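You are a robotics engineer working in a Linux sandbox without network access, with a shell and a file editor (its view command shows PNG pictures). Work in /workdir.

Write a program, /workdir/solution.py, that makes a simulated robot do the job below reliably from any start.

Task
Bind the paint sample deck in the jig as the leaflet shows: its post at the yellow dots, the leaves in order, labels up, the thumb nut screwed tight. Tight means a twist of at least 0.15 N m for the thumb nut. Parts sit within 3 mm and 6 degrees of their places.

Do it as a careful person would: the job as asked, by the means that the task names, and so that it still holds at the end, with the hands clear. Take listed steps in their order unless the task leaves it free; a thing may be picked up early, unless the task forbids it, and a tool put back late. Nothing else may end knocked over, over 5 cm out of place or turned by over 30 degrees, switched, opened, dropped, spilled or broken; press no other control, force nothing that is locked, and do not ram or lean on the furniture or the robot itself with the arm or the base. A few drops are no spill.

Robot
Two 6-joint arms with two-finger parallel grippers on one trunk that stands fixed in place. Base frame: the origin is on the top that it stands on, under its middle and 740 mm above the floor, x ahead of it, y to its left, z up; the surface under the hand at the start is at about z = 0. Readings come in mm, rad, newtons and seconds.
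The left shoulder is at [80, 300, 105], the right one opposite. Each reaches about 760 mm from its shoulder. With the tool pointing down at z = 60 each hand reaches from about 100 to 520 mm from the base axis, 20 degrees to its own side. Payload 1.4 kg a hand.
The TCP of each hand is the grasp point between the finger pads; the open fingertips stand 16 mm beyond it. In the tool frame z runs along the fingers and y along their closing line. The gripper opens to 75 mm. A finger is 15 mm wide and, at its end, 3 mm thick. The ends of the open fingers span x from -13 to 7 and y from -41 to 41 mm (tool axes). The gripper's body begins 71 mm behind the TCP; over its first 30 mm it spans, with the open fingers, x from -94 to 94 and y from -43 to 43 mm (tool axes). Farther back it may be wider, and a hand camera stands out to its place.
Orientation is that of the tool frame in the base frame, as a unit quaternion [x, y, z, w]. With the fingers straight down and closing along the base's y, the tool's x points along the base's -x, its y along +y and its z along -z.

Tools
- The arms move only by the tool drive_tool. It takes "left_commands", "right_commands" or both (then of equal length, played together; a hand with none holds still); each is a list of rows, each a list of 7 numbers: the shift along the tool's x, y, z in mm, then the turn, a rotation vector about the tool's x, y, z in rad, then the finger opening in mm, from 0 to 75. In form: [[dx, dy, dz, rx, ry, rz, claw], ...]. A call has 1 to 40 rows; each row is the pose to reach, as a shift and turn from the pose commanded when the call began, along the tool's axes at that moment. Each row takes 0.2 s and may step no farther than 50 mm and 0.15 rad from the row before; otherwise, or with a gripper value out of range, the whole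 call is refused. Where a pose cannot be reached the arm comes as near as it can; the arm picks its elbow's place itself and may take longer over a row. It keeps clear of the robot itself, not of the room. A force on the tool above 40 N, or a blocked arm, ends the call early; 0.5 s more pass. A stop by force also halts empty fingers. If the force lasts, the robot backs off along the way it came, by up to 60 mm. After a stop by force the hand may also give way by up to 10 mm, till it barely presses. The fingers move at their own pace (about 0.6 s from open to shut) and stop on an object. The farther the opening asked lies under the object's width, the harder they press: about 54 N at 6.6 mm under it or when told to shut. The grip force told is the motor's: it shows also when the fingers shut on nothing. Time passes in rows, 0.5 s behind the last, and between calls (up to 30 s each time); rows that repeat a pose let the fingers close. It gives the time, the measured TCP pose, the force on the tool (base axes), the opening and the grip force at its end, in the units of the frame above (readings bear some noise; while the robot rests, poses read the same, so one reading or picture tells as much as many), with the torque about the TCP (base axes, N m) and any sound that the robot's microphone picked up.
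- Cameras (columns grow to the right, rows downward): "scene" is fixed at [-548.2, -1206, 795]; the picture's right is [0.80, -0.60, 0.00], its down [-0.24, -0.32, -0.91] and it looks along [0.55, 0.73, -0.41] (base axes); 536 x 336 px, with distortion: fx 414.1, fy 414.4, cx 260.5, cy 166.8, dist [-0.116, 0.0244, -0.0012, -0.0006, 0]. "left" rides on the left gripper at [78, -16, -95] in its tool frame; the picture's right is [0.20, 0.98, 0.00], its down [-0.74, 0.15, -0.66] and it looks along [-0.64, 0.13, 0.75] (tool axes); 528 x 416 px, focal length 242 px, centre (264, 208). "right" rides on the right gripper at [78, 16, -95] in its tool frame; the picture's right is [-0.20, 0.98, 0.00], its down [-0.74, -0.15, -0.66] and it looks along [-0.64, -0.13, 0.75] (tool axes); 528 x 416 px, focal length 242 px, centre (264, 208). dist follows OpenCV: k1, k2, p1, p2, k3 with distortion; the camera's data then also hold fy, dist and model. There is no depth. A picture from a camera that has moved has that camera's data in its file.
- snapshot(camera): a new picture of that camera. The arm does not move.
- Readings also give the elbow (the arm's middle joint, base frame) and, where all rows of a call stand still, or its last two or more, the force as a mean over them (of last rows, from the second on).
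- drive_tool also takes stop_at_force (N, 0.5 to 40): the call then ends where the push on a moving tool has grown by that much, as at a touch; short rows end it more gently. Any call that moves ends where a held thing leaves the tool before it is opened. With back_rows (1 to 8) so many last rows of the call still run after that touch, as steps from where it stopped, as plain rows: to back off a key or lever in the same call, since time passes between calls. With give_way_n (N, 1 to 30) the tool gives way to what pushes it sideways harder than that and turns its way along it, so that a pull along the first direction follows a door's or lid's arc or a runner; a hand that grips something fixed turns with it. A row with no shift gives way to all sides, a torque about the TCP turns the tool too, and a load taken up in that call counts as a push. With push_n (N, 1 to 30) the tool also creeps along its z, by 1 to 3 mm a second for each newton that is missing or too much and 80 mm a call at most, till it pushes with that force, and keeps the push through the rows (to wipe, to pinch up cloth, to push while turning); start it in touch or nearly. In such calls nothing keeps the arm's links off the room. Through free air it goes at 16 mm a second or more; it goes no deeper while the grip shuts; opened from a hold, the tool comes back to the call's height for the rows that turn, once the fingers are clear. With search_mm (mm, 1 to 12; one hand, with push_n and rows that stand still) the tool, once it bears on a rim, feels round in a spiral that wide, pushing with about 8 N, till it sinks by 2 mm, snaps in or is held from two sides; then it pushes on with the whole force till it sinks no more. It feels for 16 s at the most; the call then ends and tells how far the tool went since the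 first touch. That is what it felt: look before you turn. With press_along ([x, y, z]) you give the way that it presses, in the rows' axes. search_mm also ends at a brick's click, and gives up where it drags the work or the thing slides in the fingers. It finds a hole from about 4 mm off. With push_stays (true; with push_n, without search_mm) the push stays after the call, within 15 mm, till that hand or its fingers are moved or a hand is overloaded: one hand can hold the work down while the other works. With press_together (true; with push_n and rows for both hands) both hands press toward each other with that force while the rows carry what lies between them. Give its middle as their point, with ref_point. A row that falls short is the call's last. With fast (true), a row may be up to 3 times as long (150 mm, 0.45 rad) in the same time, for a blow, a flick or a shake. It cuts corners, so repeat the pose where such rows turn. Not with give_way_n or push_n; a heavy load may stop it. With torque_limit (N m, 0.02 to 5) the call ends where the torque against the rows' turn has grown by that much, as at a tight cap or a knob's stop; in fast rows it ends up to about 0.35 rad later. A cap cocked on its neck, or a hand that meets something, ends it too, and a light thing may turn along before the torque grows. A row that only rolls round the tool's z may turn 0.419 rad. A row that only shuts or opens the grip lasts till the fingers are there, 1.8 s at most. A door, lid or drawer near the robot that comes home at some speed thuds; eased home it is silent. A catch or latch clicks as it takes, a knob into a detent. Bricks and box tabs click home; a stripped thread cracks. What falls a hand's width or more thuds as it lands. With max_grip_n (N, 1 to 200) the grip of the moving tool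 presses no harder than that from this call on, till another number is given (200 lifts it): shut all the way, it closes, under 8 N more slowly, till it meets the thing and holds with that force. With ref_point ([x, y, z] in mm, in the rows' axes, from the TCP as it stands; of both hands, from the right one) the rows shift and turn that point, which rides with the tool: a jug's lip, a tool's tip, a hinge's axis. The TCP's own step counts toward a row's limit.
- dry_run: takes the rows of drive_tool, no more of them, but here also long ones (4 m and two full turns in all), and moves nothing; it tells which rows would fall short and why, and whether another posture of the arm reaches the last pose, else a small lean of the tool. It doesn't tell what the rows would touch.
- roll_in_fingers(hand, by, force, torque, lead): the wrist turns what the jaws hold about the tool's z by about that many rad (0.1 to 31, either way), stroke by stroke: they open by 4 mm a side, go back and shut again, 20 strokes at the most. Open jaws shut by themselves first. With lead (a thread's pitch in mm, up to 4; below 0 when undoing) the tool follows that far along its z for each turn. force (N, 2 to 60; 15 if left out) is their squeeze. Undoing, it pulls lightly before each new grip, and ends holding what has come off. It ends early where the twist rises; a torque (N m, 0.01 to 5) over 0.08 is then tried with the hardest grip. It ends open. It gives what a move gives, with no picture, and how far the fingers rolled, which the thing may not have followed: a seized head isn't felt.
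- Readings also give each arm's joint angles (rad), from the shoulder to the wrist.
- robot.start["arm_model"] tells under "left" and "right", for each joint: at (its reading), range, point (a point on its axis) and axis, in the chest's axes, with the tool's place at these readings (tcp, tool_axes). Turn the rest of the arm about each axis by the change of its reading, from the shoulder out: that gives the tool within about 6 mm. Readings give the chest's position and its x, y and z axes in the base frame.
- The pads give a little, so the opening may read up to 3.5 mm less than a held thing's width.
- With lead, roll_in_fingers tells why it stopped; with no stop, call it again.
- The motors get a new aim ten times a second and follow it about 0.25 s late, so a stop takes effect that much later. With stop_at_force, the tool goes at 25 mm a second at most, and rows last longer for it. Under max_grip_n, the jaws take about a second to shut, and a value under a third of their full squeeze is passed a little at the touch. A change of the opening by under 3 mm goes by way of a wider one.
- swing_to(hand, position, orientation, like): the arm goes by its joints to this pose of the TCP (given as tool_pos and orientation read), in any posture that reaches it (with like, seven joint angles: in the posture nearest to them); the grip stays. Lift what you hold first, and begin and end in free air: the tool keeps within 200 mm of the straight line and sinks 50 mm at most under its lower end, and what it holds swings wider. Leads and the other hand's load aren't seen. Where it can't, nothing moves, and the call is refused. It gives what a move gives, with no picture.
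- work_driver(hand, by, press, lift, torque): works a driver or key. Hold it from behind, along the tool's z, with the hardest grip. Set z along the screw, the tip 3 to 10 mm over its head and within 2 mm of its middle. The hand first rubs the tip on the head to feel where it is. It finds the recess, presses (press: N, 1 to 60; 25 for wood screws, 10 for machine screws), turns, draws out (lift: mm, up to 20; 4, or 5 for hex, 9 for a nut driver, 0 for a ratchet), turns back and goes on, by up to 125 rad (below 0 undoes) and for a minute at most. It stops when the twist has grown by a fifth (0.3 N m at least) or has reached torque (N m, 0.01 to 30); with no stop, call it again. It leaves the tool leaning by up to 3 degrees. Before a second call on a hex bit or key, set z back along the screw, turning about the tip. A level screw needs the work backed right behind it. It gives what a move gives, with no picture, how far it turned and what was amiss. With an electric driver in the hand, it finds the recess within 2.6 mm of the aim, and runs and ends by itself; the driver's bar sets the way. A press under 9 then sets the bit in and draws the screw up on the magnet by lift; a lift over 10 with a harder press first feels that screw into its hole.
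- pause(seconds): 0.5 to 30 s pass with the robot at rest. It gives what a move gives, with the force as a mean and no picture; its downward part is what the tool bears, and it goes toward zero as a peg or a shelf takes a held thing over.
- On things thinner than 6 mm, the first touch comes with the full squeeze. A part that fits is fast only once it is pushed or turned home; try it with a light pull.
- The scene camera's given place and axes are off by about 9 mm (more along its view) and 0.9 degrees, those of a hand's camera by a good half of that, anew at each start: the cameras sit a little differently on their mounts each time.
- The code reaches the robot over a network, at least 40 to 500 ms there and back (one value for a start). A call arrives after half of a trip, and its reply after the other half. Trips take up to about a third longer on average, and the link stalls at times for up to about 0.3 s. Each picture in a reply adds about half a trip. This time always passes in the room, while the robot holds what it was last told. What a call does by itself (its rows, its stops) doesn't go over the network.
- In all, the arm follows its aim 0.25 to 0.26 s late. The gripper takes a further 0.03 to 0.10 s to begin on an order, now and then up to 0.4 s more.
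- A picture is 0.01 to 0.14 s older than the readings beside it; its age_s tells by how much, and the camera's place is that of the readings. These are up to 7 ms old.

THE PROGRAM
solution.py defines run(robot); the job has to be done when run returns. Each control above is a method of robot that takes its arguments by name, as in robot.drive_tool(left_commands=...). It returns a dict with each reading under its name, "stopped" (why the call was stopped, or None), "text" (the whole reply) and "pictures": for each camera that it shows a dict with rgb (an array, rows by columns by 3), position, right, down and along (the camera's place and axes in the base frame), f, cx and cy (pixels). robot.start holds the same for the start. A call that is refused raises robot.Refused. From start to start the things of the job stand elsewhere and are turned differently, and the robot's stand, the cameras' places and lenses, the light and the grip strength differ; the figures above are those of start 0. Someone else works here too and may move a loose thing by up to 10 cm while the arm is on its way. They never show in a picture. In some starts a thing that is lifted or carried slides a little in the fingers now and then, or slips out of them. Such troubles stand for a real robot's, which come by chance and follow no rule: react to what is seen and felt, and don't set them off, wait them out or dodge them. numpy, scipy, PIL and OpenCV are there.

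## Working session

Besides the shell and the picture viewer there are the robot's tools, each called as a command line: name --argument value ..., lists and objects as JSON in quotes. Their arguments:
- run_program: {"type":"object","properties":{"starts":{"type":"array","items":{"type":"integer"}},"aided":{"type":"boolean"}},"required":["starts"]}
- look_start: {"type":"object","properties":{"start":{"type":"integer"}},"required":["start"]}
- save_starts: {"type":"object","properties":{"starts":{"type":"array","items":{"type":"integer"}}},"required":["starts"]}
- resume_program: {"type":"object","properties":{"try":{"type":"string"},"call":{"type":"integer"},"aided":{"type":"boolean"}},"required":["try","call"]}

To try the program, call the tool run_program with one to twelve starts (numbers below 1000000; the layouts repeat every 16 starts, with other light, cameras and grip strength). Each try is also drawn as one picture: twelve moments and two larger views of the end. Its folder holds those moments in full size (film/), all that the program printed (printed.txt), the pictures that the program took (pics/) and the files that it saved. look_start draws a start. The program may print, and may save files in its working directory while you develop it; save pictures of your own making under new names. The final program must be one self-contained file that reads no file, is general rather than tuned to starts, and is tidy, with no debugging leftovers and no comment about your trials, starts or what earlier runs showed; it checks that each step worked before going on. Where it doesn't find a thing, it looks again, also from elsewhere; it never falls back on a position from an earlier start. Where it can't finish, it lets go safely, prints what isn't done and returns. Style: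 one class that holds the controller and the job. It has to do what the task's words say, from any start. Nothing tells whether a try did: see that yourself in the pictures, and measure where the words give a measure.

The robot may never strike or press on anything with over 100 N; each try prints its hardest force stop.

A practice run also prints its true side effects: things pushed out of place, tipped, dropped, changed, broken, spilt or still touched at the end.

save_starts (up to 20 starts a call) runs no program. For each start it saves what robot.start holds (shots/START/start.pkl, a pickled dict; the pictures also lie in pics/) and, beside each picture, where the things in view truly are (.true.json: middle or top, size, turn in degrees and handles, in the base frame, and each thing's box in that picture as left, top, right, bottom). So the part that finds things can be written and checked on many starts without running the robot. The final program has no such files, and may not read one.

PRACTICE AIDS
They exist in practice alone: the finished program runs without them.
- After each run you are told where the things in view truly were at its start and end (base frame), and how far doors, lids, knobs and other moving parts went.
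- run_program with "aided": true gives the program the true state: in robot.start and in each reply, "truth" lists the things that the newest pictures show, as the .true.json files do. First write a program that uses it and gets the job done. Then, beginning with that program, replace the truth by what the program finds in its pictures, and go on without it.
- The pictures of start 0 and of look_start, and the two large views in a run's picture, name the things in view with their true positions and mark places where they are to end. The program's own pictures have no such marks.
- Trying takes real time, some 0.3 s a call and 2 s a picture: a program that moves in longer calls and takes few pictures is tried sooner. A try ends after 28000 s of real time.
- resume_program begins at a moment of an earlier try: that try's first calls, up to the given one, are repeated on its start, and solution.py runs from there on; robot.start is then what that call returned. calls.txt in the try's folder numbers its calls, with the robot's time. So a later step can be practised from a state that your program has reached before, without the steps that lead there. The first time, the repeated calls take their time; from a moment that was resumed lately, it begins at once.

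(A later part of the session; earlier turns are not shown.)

run_program --starts '[6002,6004,6005,6006,6007,6008,6010,6012,6013,6014]'

```text
start 6002: the program ran to its end; ended at 689 s after 479 calls; force stops 0; side effects: none; picture: runs/055_start6002/film.png
truly, at the start (base frame, mm): binding jig middle [330.0, 50.0, 31.0], turned -90.0 degrees; back cover middle [152.0, -250.0, 20.0], turned -8.0 degrees; purple sample leaf middle [331.0, 312.0, 20.0], turned -94.0 degrees; blue sample leaf middle [385.0, -213.0, 20.0], turned -180.0 degrees; teal sample leaf middle [341.0, 448.0, 20.0], turned -94.0 degrees; green sample leaf middle [321.0, 176.0, 20.0], turned -94.0 degrees; yellow sample leaf middle [521.0, -213.0, 20.0], turned -180.0 degrees; orange sample leaf middle [336.0, 380.0, 20.0], turned -94.0 degrees; red sample leaf middle [326.0, 244.0, 20.0], turned -94.0 degrees; front cover middle [317.0, -213.0, 20.0], turned -180.0 degrees; thumb nut middle [223.0, -243.0, 15.0], turned -62.0 degrees; leaf board middle [331.0, 312.0, 9.0], turned -94.0 degrees; cover board middle [385.0, -213.0, 12.0], turned -180.0 degrees; blue printed t-shirt middle [415.0, -437.0, 37.0], its own corners (two of the hem, then the upper outer ends) [[335.0, -445.0, 6.0], [408.0, -429.0, 5.0], [461.0, -537.0, 5.0], [359.0, -367.0, 5.0]], the middle of its top edge [507.0, -461.0, 6.0], 20% lying open; shirt tub middle [420.0, -450.0, 45.0], turned -90.0 degrees; sample deck leaflet middle [566.0, 160.0, 133.0], turned -94.0 degrees
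truly, at the end (base frame, mm): binding jig middle [330.0, 50.0, 31.0], turned -90.0 degrees; back cover middle [330.0, 50.0, 45.0], turned -91.0 degrees; purple sample leaf middle [330.0, 50.0, 31.0], turned -91.0 degrees; blue sample leaf middle [330.0, 50.0, 34.0], turned -91.0 degrees; teal sample leaf middle [329.0, 50.0, 37.0], turned -91.0 degrees; green sample leaf middle [330.0, 50.0, 40.0], turned -91.0 degrees; yellow sample leaf middle [329.0, 50.0, 43.0], turned -91.0 degrees; orange sample leaf middle [330.0, 50.0, 46.0], turned -91.0 degrees; red sample leaf middle [329.0, 50.0, 49.0], turned -91.0 degrees; front cover middle [329.0, 50.0, 52.0], turned -90.0 degrees; black washer middle [386.0, 49.0, 55.0], turned 164.0 degrees; thumb nut middle [387.0, 49.0, 63.0], turned -20.0 degrees; leaf board middle [331.0, 312.0, 9.0], turned -94.0 degrees; cover board middle [385.0, -213.0, 12.0], turned -180.0 degrees; blue printed t-shirt middle [415.0, -437.0, 37.0], its own corners (two of the hem, then the upper outer ends) [[335.0, -445.0, 6.0], [408.0, -429.0, 5.0], [461.0, -537.0, 5.0], [359.0, -367.0, 5.0]], the middle of its top edge [507.0, -461.0, 6.0], 20% lying open; shirt tub middle [420.0, -450.0, 45.0], turned -90.0 degrees
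truly, parts that move: yellow gift box left lid wing turns from 90 (shut) to 0 (open) degrees: 0 at the start, 0 to 0 on the way, 0 at the end
Trouble: the back cover won't go in.
The deck is bound and the thumb nut is tight.

start 6004: the program ran to its end; ended at 781 s after 556 calls; force stops 0; side effects: none; picture: runs/055_start6004/film.png
truly, at the start (base frame, mm): binding jig middle [330.0, 50.0, 31.0], turned -90.0 degrees; back cover middle [190.0, -327.0, 20.0], turned 179.0 degrees; purple sample leaf middle [336.0, 309.0, 20.0], turned -101.0 degrees; blue sample leaf middle [385.0, -213.0, 20.0], turned 180.0 degrees; teal sample leaf middle [362.0, 442.0, 20.0], turned -101.0 degrees; green sample leaf middle [310.0, 175.0, 20.0], turned -101.0 degrees; yellow sample leaf middle [521.0, -213.0, 20.0], turned 180.0 degrees; orange sample leaf middle [349.0, 375.0, 20.0], turned -101.0 degrees; red sample leaf middle [323.0, 242.0, 20.0], turned -101.0 degrees; front cover middle [317.0, -213.0, 20.0], turned 180.0 degrees; thumb nut middle [247.0, -248.0, 15.0], turned 180.0 degrees; leaf board middle [336.0, 309.0, 9.0], turned -101.0 degrees; cover board middle [385.0, -213.0, 12.0], turned 180.0 degrees; blue printed t-shirt middle [415.0, -437.0, 37.0], its own corners (two of the hem, then the upper outer ends) [[335.0, -445.0, 6.0], [408.0, -429.0, 5.0], [461.0, -537.0, 5.0], [359.0, -367.0, 5.0]], the middle of its top edge [507.0, -461.0, 6.0], 20% lying open; shirt tub middle [420.0, -450.0, 45.0], turned -90.0 degrees; sample deck leaflet middle [570.0, 120.0, 133.0], turned -90.0 degrees
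truly, at the end (base frame, mm): binding jig middle [330.0, 50.0, 31.0], turned -90.0 degrees; back cover middle [330.0, 50.0, 45.0], turned -91.0 degrees; purple sample leaf middle [330.0, 50.0, 31.0], turned -91.0 degrees; blue sample leaf middle [329.0, 50.0, 34.0], turned -91.0 degrees; teal sample leaf middle [329.0, 50.0, 37.0], turned -90.0 degrees; green sample leaf middle [329.0, 50.0, 40.0], turned -90.0 degrees; yellow sample leaf middle [329.0, 50.0, 43.0], turned -90.0 degrees; orange sample leaf middle [329.0, 50.0, 46.0], turned -90.0 degrees; red sample leaf middle [329.0, 50.0, 49.0], turned -90.0 degrees; front cover middle [329.0, 50.0, 52.0], turned -90.0 degrees; black washer middle [386.0, 49.0, 55.0], turned 157.0 degrees; thumb nut middle [387.0, 49.0, 63.0], turned -134.0 degrees; leaf board middle [336.0, 309.0, 9.0], turned -101.0 degrees; cover board middle [385.0, -213.0, 12.0], turned -180.0 degrees; blue printed t-shirt middle [415.0, -437.0, 37.0], its own corners (two of the hem, then the upper outer ends) [[335.0, -445.0, 6.0], [408.0, -429.0, 5.0], [461.0, -537.0, 5.0], [359.0, -367.0, 5.0]], the middle of its top edge [507.0, -461.0, 6.0], 20% lying open; shirt tub middle [420.0, -450.0, 45.0], turned -90.0 degrees
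Trouble: the back cover won't go in.
The deck is bound and the thumb nut is tight.

start 6005: the program ran to its end; ended at 653 s after 430 calls; force stops 0; side effects: none; picture: runs/055_start6005/film.png
truly, at the start (base frame, mm): binding jig middle [280.0, 50.0, 31.0], turned -90.0 degrees; back cover middle [403.0, -213.0, 38.0], turned 180.0 degrees; purple sample leaf middle [253.0, 301.0, 20.0], turned -89.0 degrees; blue sample leaf middle [335.0, -213.0, 20.0], turned 180.0 degrees; teal sample leaf middle [251.0, 437.0, 20.0], turned -89.0 degrees; green sample leaf middle [254.0, 165.0, 20.0], turned -89.0 degrees; yellow sample leaf middle [471.0, -213.0, 20.0], turned 180.0 degrees; orange sample leaf middle [252.0, 369.0, 20.0], turned -89.0 degrees; red sample leaf middle [254.0, 233.0, 20.0], turned -89.0 degrees; front cover middle [267.0, -213.0, 20.0], turned 180.0 degrees; black washer middle [197.0, -178.0, 20.0], turned 180.0 degrees; thumb nut middle [189.0, -270.0, 15.0], turned 3.0 degrees; cover board middle [335.0, -213.0, 12.0], turned 180.0 degrees; blue printed t-shirt middle [365.0, -437.0, 37.0], its own corners (two of the hem, then the upper outer ends) [[285.0, -445.0, 6.0], [358.0, -429.0, 5.0], [411.0, -537.0, 5.0], [309.0, -367.0, 5.0]], the middle of its top edge [457.0, -461.0, 6.0], 20% lying open; shirt tub middle [370.0, -450.0, 45.0], turned -90.0 degrees; leaf board middle [253.0, 301.0, 9.0], turned -89.0 degrees
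truly, at the end (base frame, mm): binding jig middle [280.0, 50.0, 31.0], turned -90.0 degrees; back cover middle [280.0, 50.0, 45.0], turned -91.0 degrees; purple sample leaf middle [280.0, 50.0, 31.0], turned -90.0 degrees; blue sample leaf middle [280.0, 49.0, 34.0], turned -90.0 degrees; teal sample leaf middle [279.0, 50.0, 37.0], turned -90.0 degrees; green sample leaf middle [279.0, 50.0, 40.0], turned -90.0 degrees; yellow sample leaf middle [280.0, 50.0, 43.0], turned -90.0 degrees; orange sample leaf middle [279.0, 50.0, 46.0], turned -90.0 degrees; red sample leaf middle [280.0, 50.0, 49.0], turned -90.0 degrees; front cover middle [280.0, 50.0, 52.0], turned -90.0 degrees; black washer middle [336.0, 50.0, 55.0], turned 159.0 degrees; thumb nut middle [337.0, 49.0, 63.0], turned 3.0 degrees; leaf board middle [253.0, 301.0, 9.0], turned -89.0 degrees; cover board middle [335.0, -213.0, 12.0], turned -180.0 degrees; blue printed t-shirt middle [365.0, -437.0, 37.0], its own corners (two of the hem, then the upper outer ends) [[285.0, -445.0, 6.0], [358.0, -429.0, 5.0], [411.0, -537.0, 5.0], [309.0, -367.0, 5.0]], the middle of its top edge [457.0, -461.0, 6.0], 20% lying open; shirt tub middle [370.0, -450.0, 45.0], turned -90.0 degrees
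Trouble: the back cover won't go in.
The deck is bound and the thumb nut is tight.

start 6006: the program ran to its end; ended at 639 s after 430 calls; force stops 0; side effects: none; picture: runs/055_start6006/film.png
truly, at the start (base frame, mm): binding jig middle [330.0, 50.0, 31.0], turned -90.0 degrees; back cover middle [453.0, -196.0, 38.0], turned -177.0 degrees; purple sample leaf middle [310.0, 300.0, 20.0], turned -97.0 degrees; blue sample leaf middle [385.0, -200.0, 20.0], turned -177.0 degrees; teal sample leaf middle [326.0, 435.0, 20.0], turned -97.0 degrees; green sample leaf middle [294.0, 165.0, 20.0], turned -97.0 degrees; yellow sample leaf middle [521.0, -193.0, 20.0], turned -177.0 degrees; orange sample leaf middle [318.0, 367.0, 20.0], turned -97.0 degrees; red sample leaf middle [302.0, 232.0, 20.0], turned -97.0 degrees; front cover middle [317.0, -204.0, 20.0], turned -177.0 degrees; leaf board middle [310.0, 300.0, 9.0], turned -97.0 degrees; cover board middle [385.0, -200.0, 12.0], turned -177.0 degrees; blue printed t-shirt middle [415.0, -437.0, 37.0], its own corners (two of the hem, then the upper outer ends) [[335.0, -445.0, 6.0], [408.0, -429.0, 5.0], [461.0, -537.0, 5.0], [359.0, -367.0, 5.0]], the middle of its top edge [507.0, -461.0, 6.0], 20% lying open; shirt tub middle [420.0, -450.0, 45.0], turned -90.0 degrees; sample deck leaflet middle [578.0, 136.0, 133.0], turned -88.0 degrees; folded blue t-shirt middle [201.0, -447.0, -151.0], turned -89.0 degrees
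truly, at the end (base frame, mm): binding jig middle [330.0, 50.0, 31.0], turned -90.0 degrees; back cover middle [329.0, 50.0, 45.0], turned -90.0 degrees; purple sample leaf middle [329.0, 50.0, 31.0], turned -91.0 degrees; blue sample leaf middle [329.0, 50.0, 34.0], turned -91.0 degrees; teal sample leaf middle [329.0, 50.0, 37.0], turned -90.0 degrees; green sample leaf middle [329.0, 50.0, 40.0], turned -90.0 degrees; yellow sample leaf middle [329.0, 50.0, 43.0], turned -90.0 degrees; orange sample leaf middle [329.0, 50.0, 46.0], turned -90.0 degrees; red sample leaf middle [329.0, 50.0, 49.0], turned -90.0 degrees; front cover middle [329.0, 50.0, 52.0], turned -90.0 degrees; black washer middle [386.0, 50.0, 55.0], turned 171.0 degrees; thumb nut middle [386.0, 49.0, 63.0], turned -136.0 degrees; leaf board middle [310.0, 300.0, 9.0], turned -97.0 degrees; cover board middle [386.0, -200.0, 12.0], turned -177.0 degrees; blue printed t-shirt middle [415.0, -437.0, 37.0], its own corners (two of the hem, then the upper outer ends) [[335.0, -445.0, 6.0], [408.0, -429.0, 5.0], [461.0, -537.0, 5.0], [359.0, -367.0, 5.0]], the middle of its top edge [507.0, -461.0, 6.0], 20% lying open; shirt tub middle [420.0, -450.0, 45.0], turned -90.0 degrees
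The deck is bound and the thumb nut is tight.

start 6007: the program ran to its end; ended at 809 s after 529 calls; force stops 0; side effects: none; picture: runs/055_start6007/film.png
truly, at the start (base frame, mm): binding jig middle [280.0, 50.0, 31.0], turned -90.0 degrees; back cover middle [116.0, -105.0, 20.0], turned 169.0 degrees; purple sample leaf middle [247.0, 310.0, 20.0], turned -89.0 degrees; blue sample leaf middle [333.0, -216.0, 20.0], turned -177.0 degrees; teal sample leaf middle [244.0, 446.0, 20.0], turned -89.0 degrees; yellow sample leaf middle [469.0, -210.0, 20.0], turned -177.0 degrees; orange sample leaf middle [245.0, 378.0, 20.0], turned -89.0 degrees; red sample leaf middle [248.0, 242.0, 20.0], turned -89.0 degrees; front cover middle [265.0, -220.0, 20.0], turned -177.0 degrees; black washer middle [194.0, -188.0, 20.0], turned -177.0 degrees; cover board middle [333.0, -216.0, 12.0], turned -177.0 degrees; blue printed t-shirt middle [365.0, -437.0, 37.0], its own corners (two of the hem, then the upper outer ends) [[285.0, -445.0, 6.0], [358.0, -429.0, 5.0], [411.0, -537.0, 5.0], [309.0, -367.0, 5.0]], the middle of its top edge [457.0, -461.0, 6.0], 20% lying open; shirt tub middle [370.0, -450.0, 45.0], turned -90.0 degrees; sample deck leaflet middle [508.0, 147.0, 133.0], turned -85.0 degrees; leaf board middle [247.0, 310.0, 9.0], turned -89.0 degrees; copier power switch middle [808.0, 360.0, 185.0], turned to 50.0 degrees (shut 0.0, open 50.0)
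truly, at the end (base frame, mm): binding jig middle [280.0, 50.0, 31.0], turned -90.0 degrees; back cover middle [280.0, 50.0, 45.0], turned -91.0 degrees; purple sample leaf middle [281.0, 50.0, 31.0], turned -90.0 degrees; blue sample leaf middle [281.0, 50.0, 34.0], turned -91.0 degrees; teal sample leaf middle [281.0, 50.0, 37.0], turned -91.0 degrees; green sample leaf middle [280.0, 50.0, 40.0], turned -91.0 degrees; yellow sample leaf middle [281.0, 50.0, 43.0], turned -91.0 degrees; orange sample leaf middle [280.0, 50.0, 46.0], turned -91.0 degrees; red sample leaf middle [280.0, 50.0, 49.0], turned -91.0 degrees; front cover middle [280.0, 50.0, 52.0], turned -91.0 degrees; black washer middle [337.0, 49.0, 55.0], turned -142.0 degrees; thumb nut middle [337.0, 49.0, 63.0], turned 92.0 degrees; leaf board middle [247.0, 310.0, 9.0], turned -89.0 degrees; cover board middle [333.0, -216.0, 12.0], turned -177.0 degrees; blue printed t-shirt middle [365.0, -437.0, 37.0], its own corners (two of the hem, then the upper outer ends) [[285.0, -445.0, 6.0], [358.0, -429.0, 5.0], [411.0, -537.0, 5.0], [309.0, -367.0, 5.0]], the middle of its top edge [457.0, -461.0, 6.0], 20% lying open; shirt tub middle [370.0, -450.0, 45.0], turned -90.0 degrees
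truly, parts that move: copier power switch turns from 0 (shut) to 50 (open) degrees: 50 at the start, 50 to 50 on the way, 50 at the end
Trouble: the back cover won't go in.
The deck is bound and the thumb nut is tight.

start 6008: the program ran to its end; ended at 1151 s after 605 calls; force stops 0; side effects: none; picture: runs/055_start6008/film.png
truly, at the start (base frame, mm): binding jig middle [330.0, 50.0, 31.0], turned -90.0 degrees; back cover middle [182.0, -190.0, 25.0], turned 150.0 degrees; purple sample leaf middle [311.0, 312.0, 20.0], turned -85.0 degrees; blue sample leaf middle [380.0, -213.0, 20.0], turned -179.0 degrees; teal sample leaf middle [300.0, 447.0, 20.0], turned -85.0 degrees; green sample leaf middle [322.0, 176.0, 20.0], turned -85.0 degrees; yellow sample leaf middle [516.0, -211.0, 20.0], turned -179.0 degrees; orange sample leaf middle [306.0, 380.0, 20.0], turned -85.0 degrees; red sample leaf middle [316.0, 244.0, 20.0], turned -85.0 degrees; front cover middle [313.0, -214.0, 20.0], turned -179.0 degrees; black washer middle [242.0, -181.0, 20.0], turned -179.0 degrees; thumb nut middle [245.0, -357.0, 7.0], turned -61.0 degrees; cover board middle [380.0, -213.0, 12.0], turned -179.0 degrees; leaf board middle [311.0, 312.0, 9.0], turned -85.0 degrees; blue printed t-shirt middle [415.0, -437.0, 37.0], its own corners (two of the hem, then the upper outer ends) [[335.0, -445.0, 6.0], [408.0, -429.0, 5.0], [461.0, -537.0, 5.0], [359.0, -367.0, 5.0]], the middle of its top edge [507.0, -461.0, 6.0], 20% lying open; shirt tub middle [420.0, -450.0, 45.0], turned -90.0 degrees
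truly, at the end (base frame, mm): binding jig middle [330.0, 50.0, 31.0], turned -90.0 degrees; back cover middle [330.0, 50.0, 45.0], turned -91.0 degrees; purple sample leaf middle [330.0, 50.0, 31.0], turned -91.0 degrees; blue sample leaf middle [331.0, 49.0, 34.0], turned -91.0 degrees; teal sample leaf middle [330.0, 50.0, 37.0], turned -90.0 degrees; green sample leaf middle [330.0, 50.0, 40.0], turned -90.0 degrees; yellow sample leaf middle [330.0, 50.0, 43.0], turned -90.0 degrees; orange sample leaf middle [330.0, 50.0, 46.0], turned -90.0 degrees; red sample leaf middle [330.0, 50.0, 49.0], turned -90.0 degrees; front cover middle [330.0, 50.0, 52.0], turned -90.0 degrees; black washer middle [387.0, 49.0, 55.0], turned 158.0 degrees; thumb nut middle [387.0, 49.0, 63.0], turned 136.0 degrees; leaf board middle [311.0, 312.0, 9.0], turned -85.0 degrees; cover board middle [380.0, -213.0, 12.0], turned -179.0 degrees; blue printed t-shirt middle [415.0, -437.0, 37.0], its own corners (two of the hem, then the upper outer ends) [[335.0, -445.0, 6.0], [408.0, -429.0, 5.0], [461.0, -537.0, 5.0], [359.0, -367.0, 5.0]], the middle of its top edge [507.0, -461.0, 6.0], 20% lying open; shirt tub middle [420.0, -450.0, 45.0], turned -90.0 degrees
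Trouble: the back cover isn't to be seen.
Trouble: the jig isn't where it was.
Trouble: the jig isn't where it was.
Trouble: the jig isn't where it was.
Trouble: the back cover won't go in.
Trouble: the back cover slipped out of the fingers.
Trouble: the thumb nut slipped out of the fingers.
Trouble: the jig isn't where it was.
Trouble: the jig isn't where it was.
The deck is bound and the thumb nut is tight.

start 6010: the program ran to its end; ended at 1140 s after 722 calls; force stops 2, the hardest at 40 N; side effects: none; picture: runs/055_start6010/film.png
truly, at the start (base frame, mm): binding jig middle [330.0, 50.0, 31.0], turned -90.0 degrees; back cover middle [453.0, -213.0, 38.0], turned 180.0 degrees; purple sample leaf middle [339.0, 311.0, 20.0], turned -96.0 degrees; blue sample leaf middle [385.0, -213.0, 20.0], turned 180.0 degrees; teal sample leaf middle [353.0, 446.0, 20.0], turned -96.0 degrees; green sample leaf middle [325.0, 175.0, 20.0], turned -96.0 degrees; yellow sample leaf middle [521.0, -213.0, 20.0], turned 180.0 degrees; orange sample leaf middle [346.0, 378.0, 20.0], turned -96.0 degrees; red sample leaf middle [332.0, 243.0, 20.0], turned -96.0 degrees; front cover middle [317.0, -213.0, 20.0], turned 180.0 degrees; black washer middle [247.0, -178.0, 20.0], turned 180.0 degrees; thumb nut middle [220.0, -308.0, 8.0], turned -68.0 degrees; leaf board middle [339.0, 311.0, 9.0], turned -96.0 degrees; cover board middle [385.0, -213.0, 12.0], turned 180.0 degrees; blue printed t-shirt middle [415.0, -437.0, 37.0], its own corners (two of the hem, then the upper outer ends) [[335.0, -445.0, 6.0], [408.0, -429.0, 5.0], [461.0, -537.0, 5.0], [359.0, -367.0, 5.0]], the middle of its top edge [507.0, -461.0, 6.0], 20% lying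 open; shirt tub middle [420.0, -450.0, 45.0], turned -90.0 degrees
truly, at the end (base frame, mm): binding jig middle [330.0, 50.0, 31.0], turned -90.0 degrees; back cover middle [215.0, 63.0, 24.0], turned 21.0 degrees; purple sample leaf middle [220.0, 69.0, 33.0], turned 14.0 degrees; blue sample leaf middle [222.0, 69.0, 30.0], turned 12.0 degrees; teal sample leaf middle [214.0, 65.0, 28.0], turned 20.0 degrees; green sample leaf middle [208.0, 61.0, 27.0], turned 27.0 degrees; yellow sample leaf middle [198.0, 53.0, 26.0], turned 41.0 degrees; orange sample leaf middle [198.0, 51.0, 23.0], turned 41.0 degrees; red sample leaf middle [193.0, 45.0, 22.0], turned 48.0 degrees; front cover middle [190.0, 40.0, 21.0], turned 53.0 degrees; cover board middle [385.0, -213.0, 12.0], turned 180.0 degrees; leaf board middle [339.0, 311.0, 9.0], turned -96.0 degrees; blue printed t-shirt middle [415.0, -437.0, 37.0], its own corners (two of the hem, then the upper outer ends) [[335.0, -445.0, 6.0], [408.0, -429.0, 5.0], [461.0, -537.0, 5.0], [359.0, -367.0, 5.0]], the middle of its top edge [507.0, -461.0, 6.0], 20% lying open; shirt tub middle [420.0, -450.0, 45.0], turned -90.0 degrees; sample deck leaflet middle [570.0, 129.0, 133.0], turned -94.0 degrees
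Trouble: the red leaf won't go over the post.
Trouble: the thumb nut won't go over the post.
Trouble: the thumb nut isn't where it was.
Trouble: the thumb nut isn't where it was.
Trouble: the thumb nut isn't to be seen.
Trouble: the thumb nut isn't to be seen.
Trouble: the thumb nut is out of reach.
Trouble: the right arm's way is blocked.
Trouble: the right arm's way is blocked.
Trouble: the thumb nut isn't where it was.
Trouble: the thumb nut is out of reach.
Trouble: the thumb nut isn't where it was.
Trouble: the thumb nut isn't to be seen.
Trouble: the thumb nut is out of reach.
Trouble: the thumb nut isn't where it was.
Trouble: the thumb nut isn't to be seen.
Trouble: the thumb nut is out of reach.
Not done: thumb nut

start 6012: the program ran to its end; ended at 733 s after 429 calls; force stops 0; side effects: none; picture: runs/055_start6012/film.png
truly, at the start (base frame, mm): binding jig middle [330.0, 50.0, 31.0], turned -90.0 degrees; back cover middle [453.0, -213.0, 38.0], turned 180.0 degrees; purple sample leaf middle [342.0, 295.0, 20.0], turned -97.0 degrees; blue sample leaf middle [385.0, -213.0, 20.0], turned 180.0 degrees; teal sample leaf middle [359.0, 430.0, 20.0], turned -97.0 degrees; green sample leaf middle [325.0, 160.0, 20.0], turned -97.0 degrees; yellow sample leaf middle [521.0, -213.0, 20.0], turned 180.0 degrees; orange sample leaf middle [351.0, 363.0, 20.0], turned -97.0 degrees; red sample leaf middle [334.0, 228.0, 20.0], turned -97.0 degrees; front cover middle [317.0, -213.0, 20.0], turned 180.0 degrees; thumb nut middle [246.0, -292.0, 15.0], turned -107.0 degrees; leaf board middle [342.0, 295.0, 9.0], turned -97.0 degrees; cover board middle [385.0, -213.0, 12.0], turned 180.0 degrees; blue printed t-shirt middle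 [415.0, -437.0, 37.0], its own corners (two of the hem, then the upper outer ends) [[335.0, -445.0, 6.0], [408.0, -429.0, 5.0], [461.0, -537.0, 5.0], [359.0, -367.0, 5.0]], the middle of its top edge [507.0, -461.0, 6.0], 20% lying open; shirt tub middle [420.0, -450.0, 45.0], turned -90.0 degrees; sample deck leaflet middle [575.0, 137.0, 133.0], turned -91.0 degrees
truly, at the end (base frame, mm): binding jig middle [330.0, 50.0, 31.0], turned -90.0 degrees; back cover middle [330.0, 50.0, 45.0], turned -91.0 degrees; purple sample leaf middle [330.0, 50.0, 31.0], turned -90.0 degrees; blue sample leaf middle [330.0, 50.0, 34.0], turned -90.0 degrees; teal sample leaf middle [330.0, 50.0, 37.0], turned -90.0 degrees; green sample leaf middle [330.0, 50.0, 40.0], turned -90.0 degrees; yellow sample leaf middle [329.0, 50.0, 43.0], turned -90.0 degrees; orange sample leaf middle [330.0, 50.0, 46.0], turned -90.0 degrees; red sample leaf middle [330.0, 50.0, 49.0], turned -90.0 degrees; front cover middle [330.0, 50.0, 52.0], turned -90.0 degrees; black washer middle [386.0, 49.0, 55.0], turned -174.0 degrees; thumb nut middle [387.0, 49.0, 63.0], turned 17.0 degrees; leaf board middle [342.0, 295.0, 9.0], turned -97.0 degrees; cover board middle [385.0, -213.0, 12.0], turned -180.0 degrees; blue printed t-shirt middle [415.0, -437.0, 37.0], its own corners (two of the hem, then the upper outer ends) [[335.0, -445.0, 6.0], [408.0, -429.0, 5.0], [461.0, -537.0, 5.0], [359.0, -367.0, 5.0]], the middle of its top edge [507.0, -461.0, 6.0], 20% lying open; shirt tub middle [420.0, -450.0, 45.0], turned -90.0 degrees
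The deck is bound and the thumb nut is tight.

start 6013: the program ran to its end; ended at 1131 s after 709 calls; force stops 1, the hardest at 40 N; side effects: none; picture: runs/055_start6013/film.png
truly, at the start (base frame, mm): binding jig middle [330.0, 50.0, 31.0], turned -90.0 degrees; back cover middle [453.0, -213.0, 38.0], turned 180.0 degrees; purple sample leaf middle [313.0, 295.0, 20.0], turned -91.0 degrees; blue sample leaf middle [385.0, -213.0, 20.0], turned 180.0 degrees; teal sample leaf middle [314.0, 431.0, 20.0], turned -91.0 degrees; green sample leaf middle [311.0, 159.0, 20.0], turned -91.0 degrees; yellow sample leaf middle [521.0, -213.0, 20.0], turned 180.0 degrees; orange sample leaf middle [314.0, 363.0, 20.0], turned -91.0 degrees; red sample leaf middle [312.0, 227.0, 20.0], turned -91.0 degrees; front cover middle [317.0, -213.0, 20.0], turned 180.0 degrees; thumb nut middle [220.0, -265.0, 15.0], turned 68.0 degrees; cover board middle [385.0, -213.0, 12.0], turned 180.0 degrees; leaf board middle [313.0, 295.0, 9.0], turned -91.0 degrees; blue printed t-shirt middle [415.0, -437.0, 37.0], its own corners (two of the hem, then the upper outer ends) [[335.0, -445.0, 6.0], [408.0, -429.0, 5.0], [461.0, -537.0, 5.0], [359.0, -367.0, 5.0]], the middle of its top edge [507.0, -461.0, 6.0], 20% lying open; shirt tub middle [420.0, -450.0, 45.0], turned -90.0 degrees; sample deck leaflet middle [559.0, 137.0, 133.0], turned -86.0 degrees
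truly, at the end (base frame, mm): binding jig middle [330.0, 50.0, 31.0], turned -90.0 degrees; back cover middle [234.0, 51.0, 24.0], turned 3.0 degrees; purple sample leaf middle [231.0, 53.0, 34.0], turned 6.0 degrees; teal sample leaf middle [216.0, 48.0, 26.0], turned 20.0 degrees; green sample leaf middle [216.0, 48.0, 23.0], turned 21.0 degrees; orange sample leaf middle [214.0, 46.0, 17.0], turned 23.0 degrees; red sample leaf middle [211.0, 45.0, 14.0], turned 26.0 degrees; front cover middle [209.0, 42.0, 12.0], turned 30.0 degrees; leaf board middle [313.0, 295.0, 9.0], turned -91.0 degrees; cover board middle [385.0, -213.0, 12.0], turned -180.0 degrees; blue printed t-shirt middle [415.0, -437.0, 37.0], its own corners (two of the hem, then the upper outer ends) [[335.0, -445.0, 6.0], [408.0, -429.0, 5.0], [461.0, -537.0, 5.0], [359.0, -367.0, 5.0]], the middle of its top edge [507.0, -461.0, 6.0], 20% lying open; shirt tub middle [420.0, -450.0, 45.0], turned -90.0 degrees; folded blue t-shirt middle [201.0, -447.0, -151.0], turned -89.0 degrees; folded blue t-shirt middle [204.0, -444.0, -172.0], turned -91.0 degrees; shirt board middle [205.0, -445.0, -186.0], turned -90.0 degrees; sample deck leaflet middle [559.0, 137.0, 133.0], turned -86.0 degrees
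Trouble: the back cover won't go in.
Trouble: the thumb nut won't go over the post.
Trouble: the thumb nut isn't where it was.
Trouble: the thumb nut isn't where it was.
Trouble: the thumb nut isn't where it was.
Trouble: the thumb nut isn't where it was.
Trouble: the thumb nut isn't where it was.
Trouble: the thumb nut didn't come between the fingers.
Trouble: the thumb nut isn't to be seen.
Trouble: the thumb nut isn't where it was.
Trouble: the thumb nut isn't where it was.
Trouble: the thumb nut isn't where it was.
Trouble: the thumb nut isn't where it was.
Trouble: the thumb nut isn't where it was.
Trouble: the thumb nut isn't where it was.
Trouble: the thumb nut isn't to be seen.
Trouble: the thumb nut isn't to be seen.
Trouble: the thumb nut isn't to be seen.
Trouble: the thumb nut isn't to be seen.
Not done: thumb nut

start 6014: the program ran to its end; ended at 746 s after 535 calls; force stops 0; side effects: none; picture: runs/055_start6014/film.png
truly, at the start (base frame, mm): binding jig middle [330.0, 50.0, 31.0], turned -90.0 degrees; back cover middle [208.0, -261.0, 27.0], turned -16.0 degrees; purple sample leaf middle [329.0, 298.0, 20.0], turned -92.0 degrees; blue sample leaf middle [385.0, -213.0, 20.0], turned 180.0 degrees; teal sample leaf middle [333.0, 434.0, 20.0], turned -92.0 degrees; green sample leaf middle [324.0, 162.0, 20.0], turned -92.0 degrees; yellow sample leaf middle [521.0, -213.0, 20.0], turned 180.0 degrees; orange sample leaf middle [331.0, 366.0, 20.0], turned -92.0 degrees; red sample leaf middle [327.0, 230.0, 20.0], turned -92.0 degrees; front cover middle [317.0, -213.0, 20.0], turned 180.0 degrees; thumb nut middle [263.0, -236.0, 15.0], turned 174.0 degrees; leaf board middle [329.0, 298.0, 9.0], turned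 -92.0 degrees; cover board middle [385.0, -213.0, 12.0], turned 180.0 degrees; blue printed t-shirt middle [415.0, -437.0, 37.0], its own corners (two of the hem, then the upper outer ends) [[335.0, -445.0, 6.0], [408.0, -429.0, 5.0], [461.0, -537.0, 5.0], [359.0, -367.0, 5.0]], the middle of its top edge [507.0, -461.0, 6.0], 20% lying open; shirt tub middle [420.0, -450.0, 45.0], turned -90.0 degrees; sample deck leaflet middle [560.0, 183.0, 133.0], turned -90.0 degrees
truly, at the end (base frame, mm): binding jig middle [330.0, 50.0, 31.0], turned -90.0 degrees; back cover middle [329.0, 50.0, 45.0], turned -91.0 degrees; purple sample leaf middle [330.0, 50.0, 31.0], turned -90.0 degrees; blue sample leaf middle [329.0, 50.0, 34.0], turned -90.0 degrees; teal sample leaf middle [329.0, 50.0, 37.0], turned -90.0 degrees; green sample leaf middle [329.0, 50.0, 40.0], turned -90.0 degrees; yellow sample leaf middle [329.0, 50.0, 43.0], turned -90.0 degrees; orange sample leaf middle [329.0, 50.0, 46.0], turned -90.0 degrees; red sample leaf middle [329.0, 50.0, 49.0], turned -90.0 degrees; front cover middle [329.0, 50.0, 52.0], turned -90.0 degrees; black washer middle [386.0, 50.0, 55.0], turned 136.0 degrees; thumb nut middle [386.0, 49.0, 63.0], turned 178.0 degrees; leaf board middle [329.0, 298.0, 9.0], turned -92.0 degrees; cover board middle [385.0, -213.0, 12.0], turned -180.0 degrees; blue printed t-shirt middle [415.0, -437.0, 37.0], its own corners (two of the hem, then the upper outer ends) [[335.0, -445.0, 6.0], [408.0, -429.0, 5.0], [461.0, -537.0, 5.0], [359.0, -367.0, 5.0]], the middle of its top edge [507.0, -461.0, 6.0], 20% lying open; shirt tub middle [420.0, -450.0, 45.0], turned -90.0 degrees
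The deck is bound and the thumb nut is tight.
```

```bash
cd /workdir && grep -n "won't go over\|def " solution.py | sed -n 1,200p | tail -75; ls runs/055_start6010 runs/055_start6013; grep -n "roll_in" runs/055_start60*/calls.txt | cut -c1-220 | head -50
```

```text
752:    def placed(self, thing, state=None):
757:    def frame_of(self, parent, state=None):
762:    def camera(self, arm, state=None):
766:    def assume(self, thing, T, sigma, parent=None):
772:    def loosen(self, thing, sigma):
775:    def linearise(self, predict, slots, state):
782:    def learn(self, predict, slots, fit, floor, limit=np.inf):
802:    def picture(self, arm, reply=None):
816:    def calibrate_mount(self, arm, view):
818:        def predict(state):
833:    def fit_thing(self, view, thing, start, spread, coarse, reach=5):
839:        def select(T):
859:    def relative(self, view, thing):
864:    def best_fit(self, view, thing, T, spread, best=None):
875:    def track(self, view, thing):
891:    def search(self, view, thing, poses, spread, variants):
906:    def spot(self, view, thing):
946:    def regain(self, view, thing):
959:    def lose(self, thing, trouble):
970:    def confirm(self, arm, thing):
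983:    def lookout(self, arm, x, y, z, heading):
990:    def park(self, arm):
998:    def make_room(self, arm):
1001:    def survey(self, place, stray):
1017:    def find(self, thing):
1029:    def seat(self, thing):
1037:    def offset(self, thing):
1042:    def sits(self, thing):
1051:    def entry(self):
1055:    def threaded(self, thing):
1062:    def facing(self, arm, thing, T, grip, lead=0.0):
1070:    def span(thing, grip):
1074:    def grips(self, thing, T, awkward=False):
1101:    def obstacles(self, thing):
1104:    def gap(self, points, thing):
1108:    def can_take(self, arm, thing, T, grip, margin, opening=GAP, room=1.0):
1118:    def keeps_clear(self, arm, tool):
1125:    def can_seat(self, arm, thing, grip, margin):
1132:    def sweep(self, arm, grip):
1143:    def direct_grips(self, thing, T, margin):
1148:    def any_grips(self, thing, T):
1159:    def plan(self, thing):
1176:    def stage(self, arm, thing):
1199:    def fingers(self, arm, width, force=SQUEEZE):
1203:    def in_hand(self, arm):
1207:    def pick(self, thing):
1210:        def goal(height=0.0):
1247:    def let_go(self, arm, parent=None):
1253:    def lay_down(self, arm, tool):
1261:    def prospect(self, arm, tool):
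1269:    def expect_post(self, tip):
1275:    def watch(self, arm):
1284:    def over_seat(self, arm, height, aside=(0, 0)):
1288:    def hole_in_hand(self, arm):
1292:    def approach(self, arm, top):
1311:    def descend(self, arm, aim, entry, depth):
1324:    def landing(self, arm):
1331:    def bed(self, arm):
1347:    def thread(self, arm, depth):
1365:        raise RuntimeError(f"the {thing.name} won't go over the post")
1367:    def lower(self, arm):
1378:    def release(self, arm):
1388:    def put_in(self, arm):
1403:    def accept(self, thing):
1416:    def lead_of(self, arm):
1421:    def wind(self, arm, grip, last, height, press=0.0, **options):
1435:    def inspect(self, arm):
1448:    def square(self, arm):
1472:    def find_jig(self, arm):
1478:    def take_nut(self, arm, grip, lead, height, force):
1484:    def tighten(self):
1528:    def advance(self, thing):
1545:    def add(self, thing):
1559:    def bind(self):
1574:def run(robot):
runs/055_start6010:
calls.txt
film
film.png
pics
printed.txt
solution.py

runs/055_start6013:
calls.txt
film
film.png
pics
printed.txt
solution.py
```

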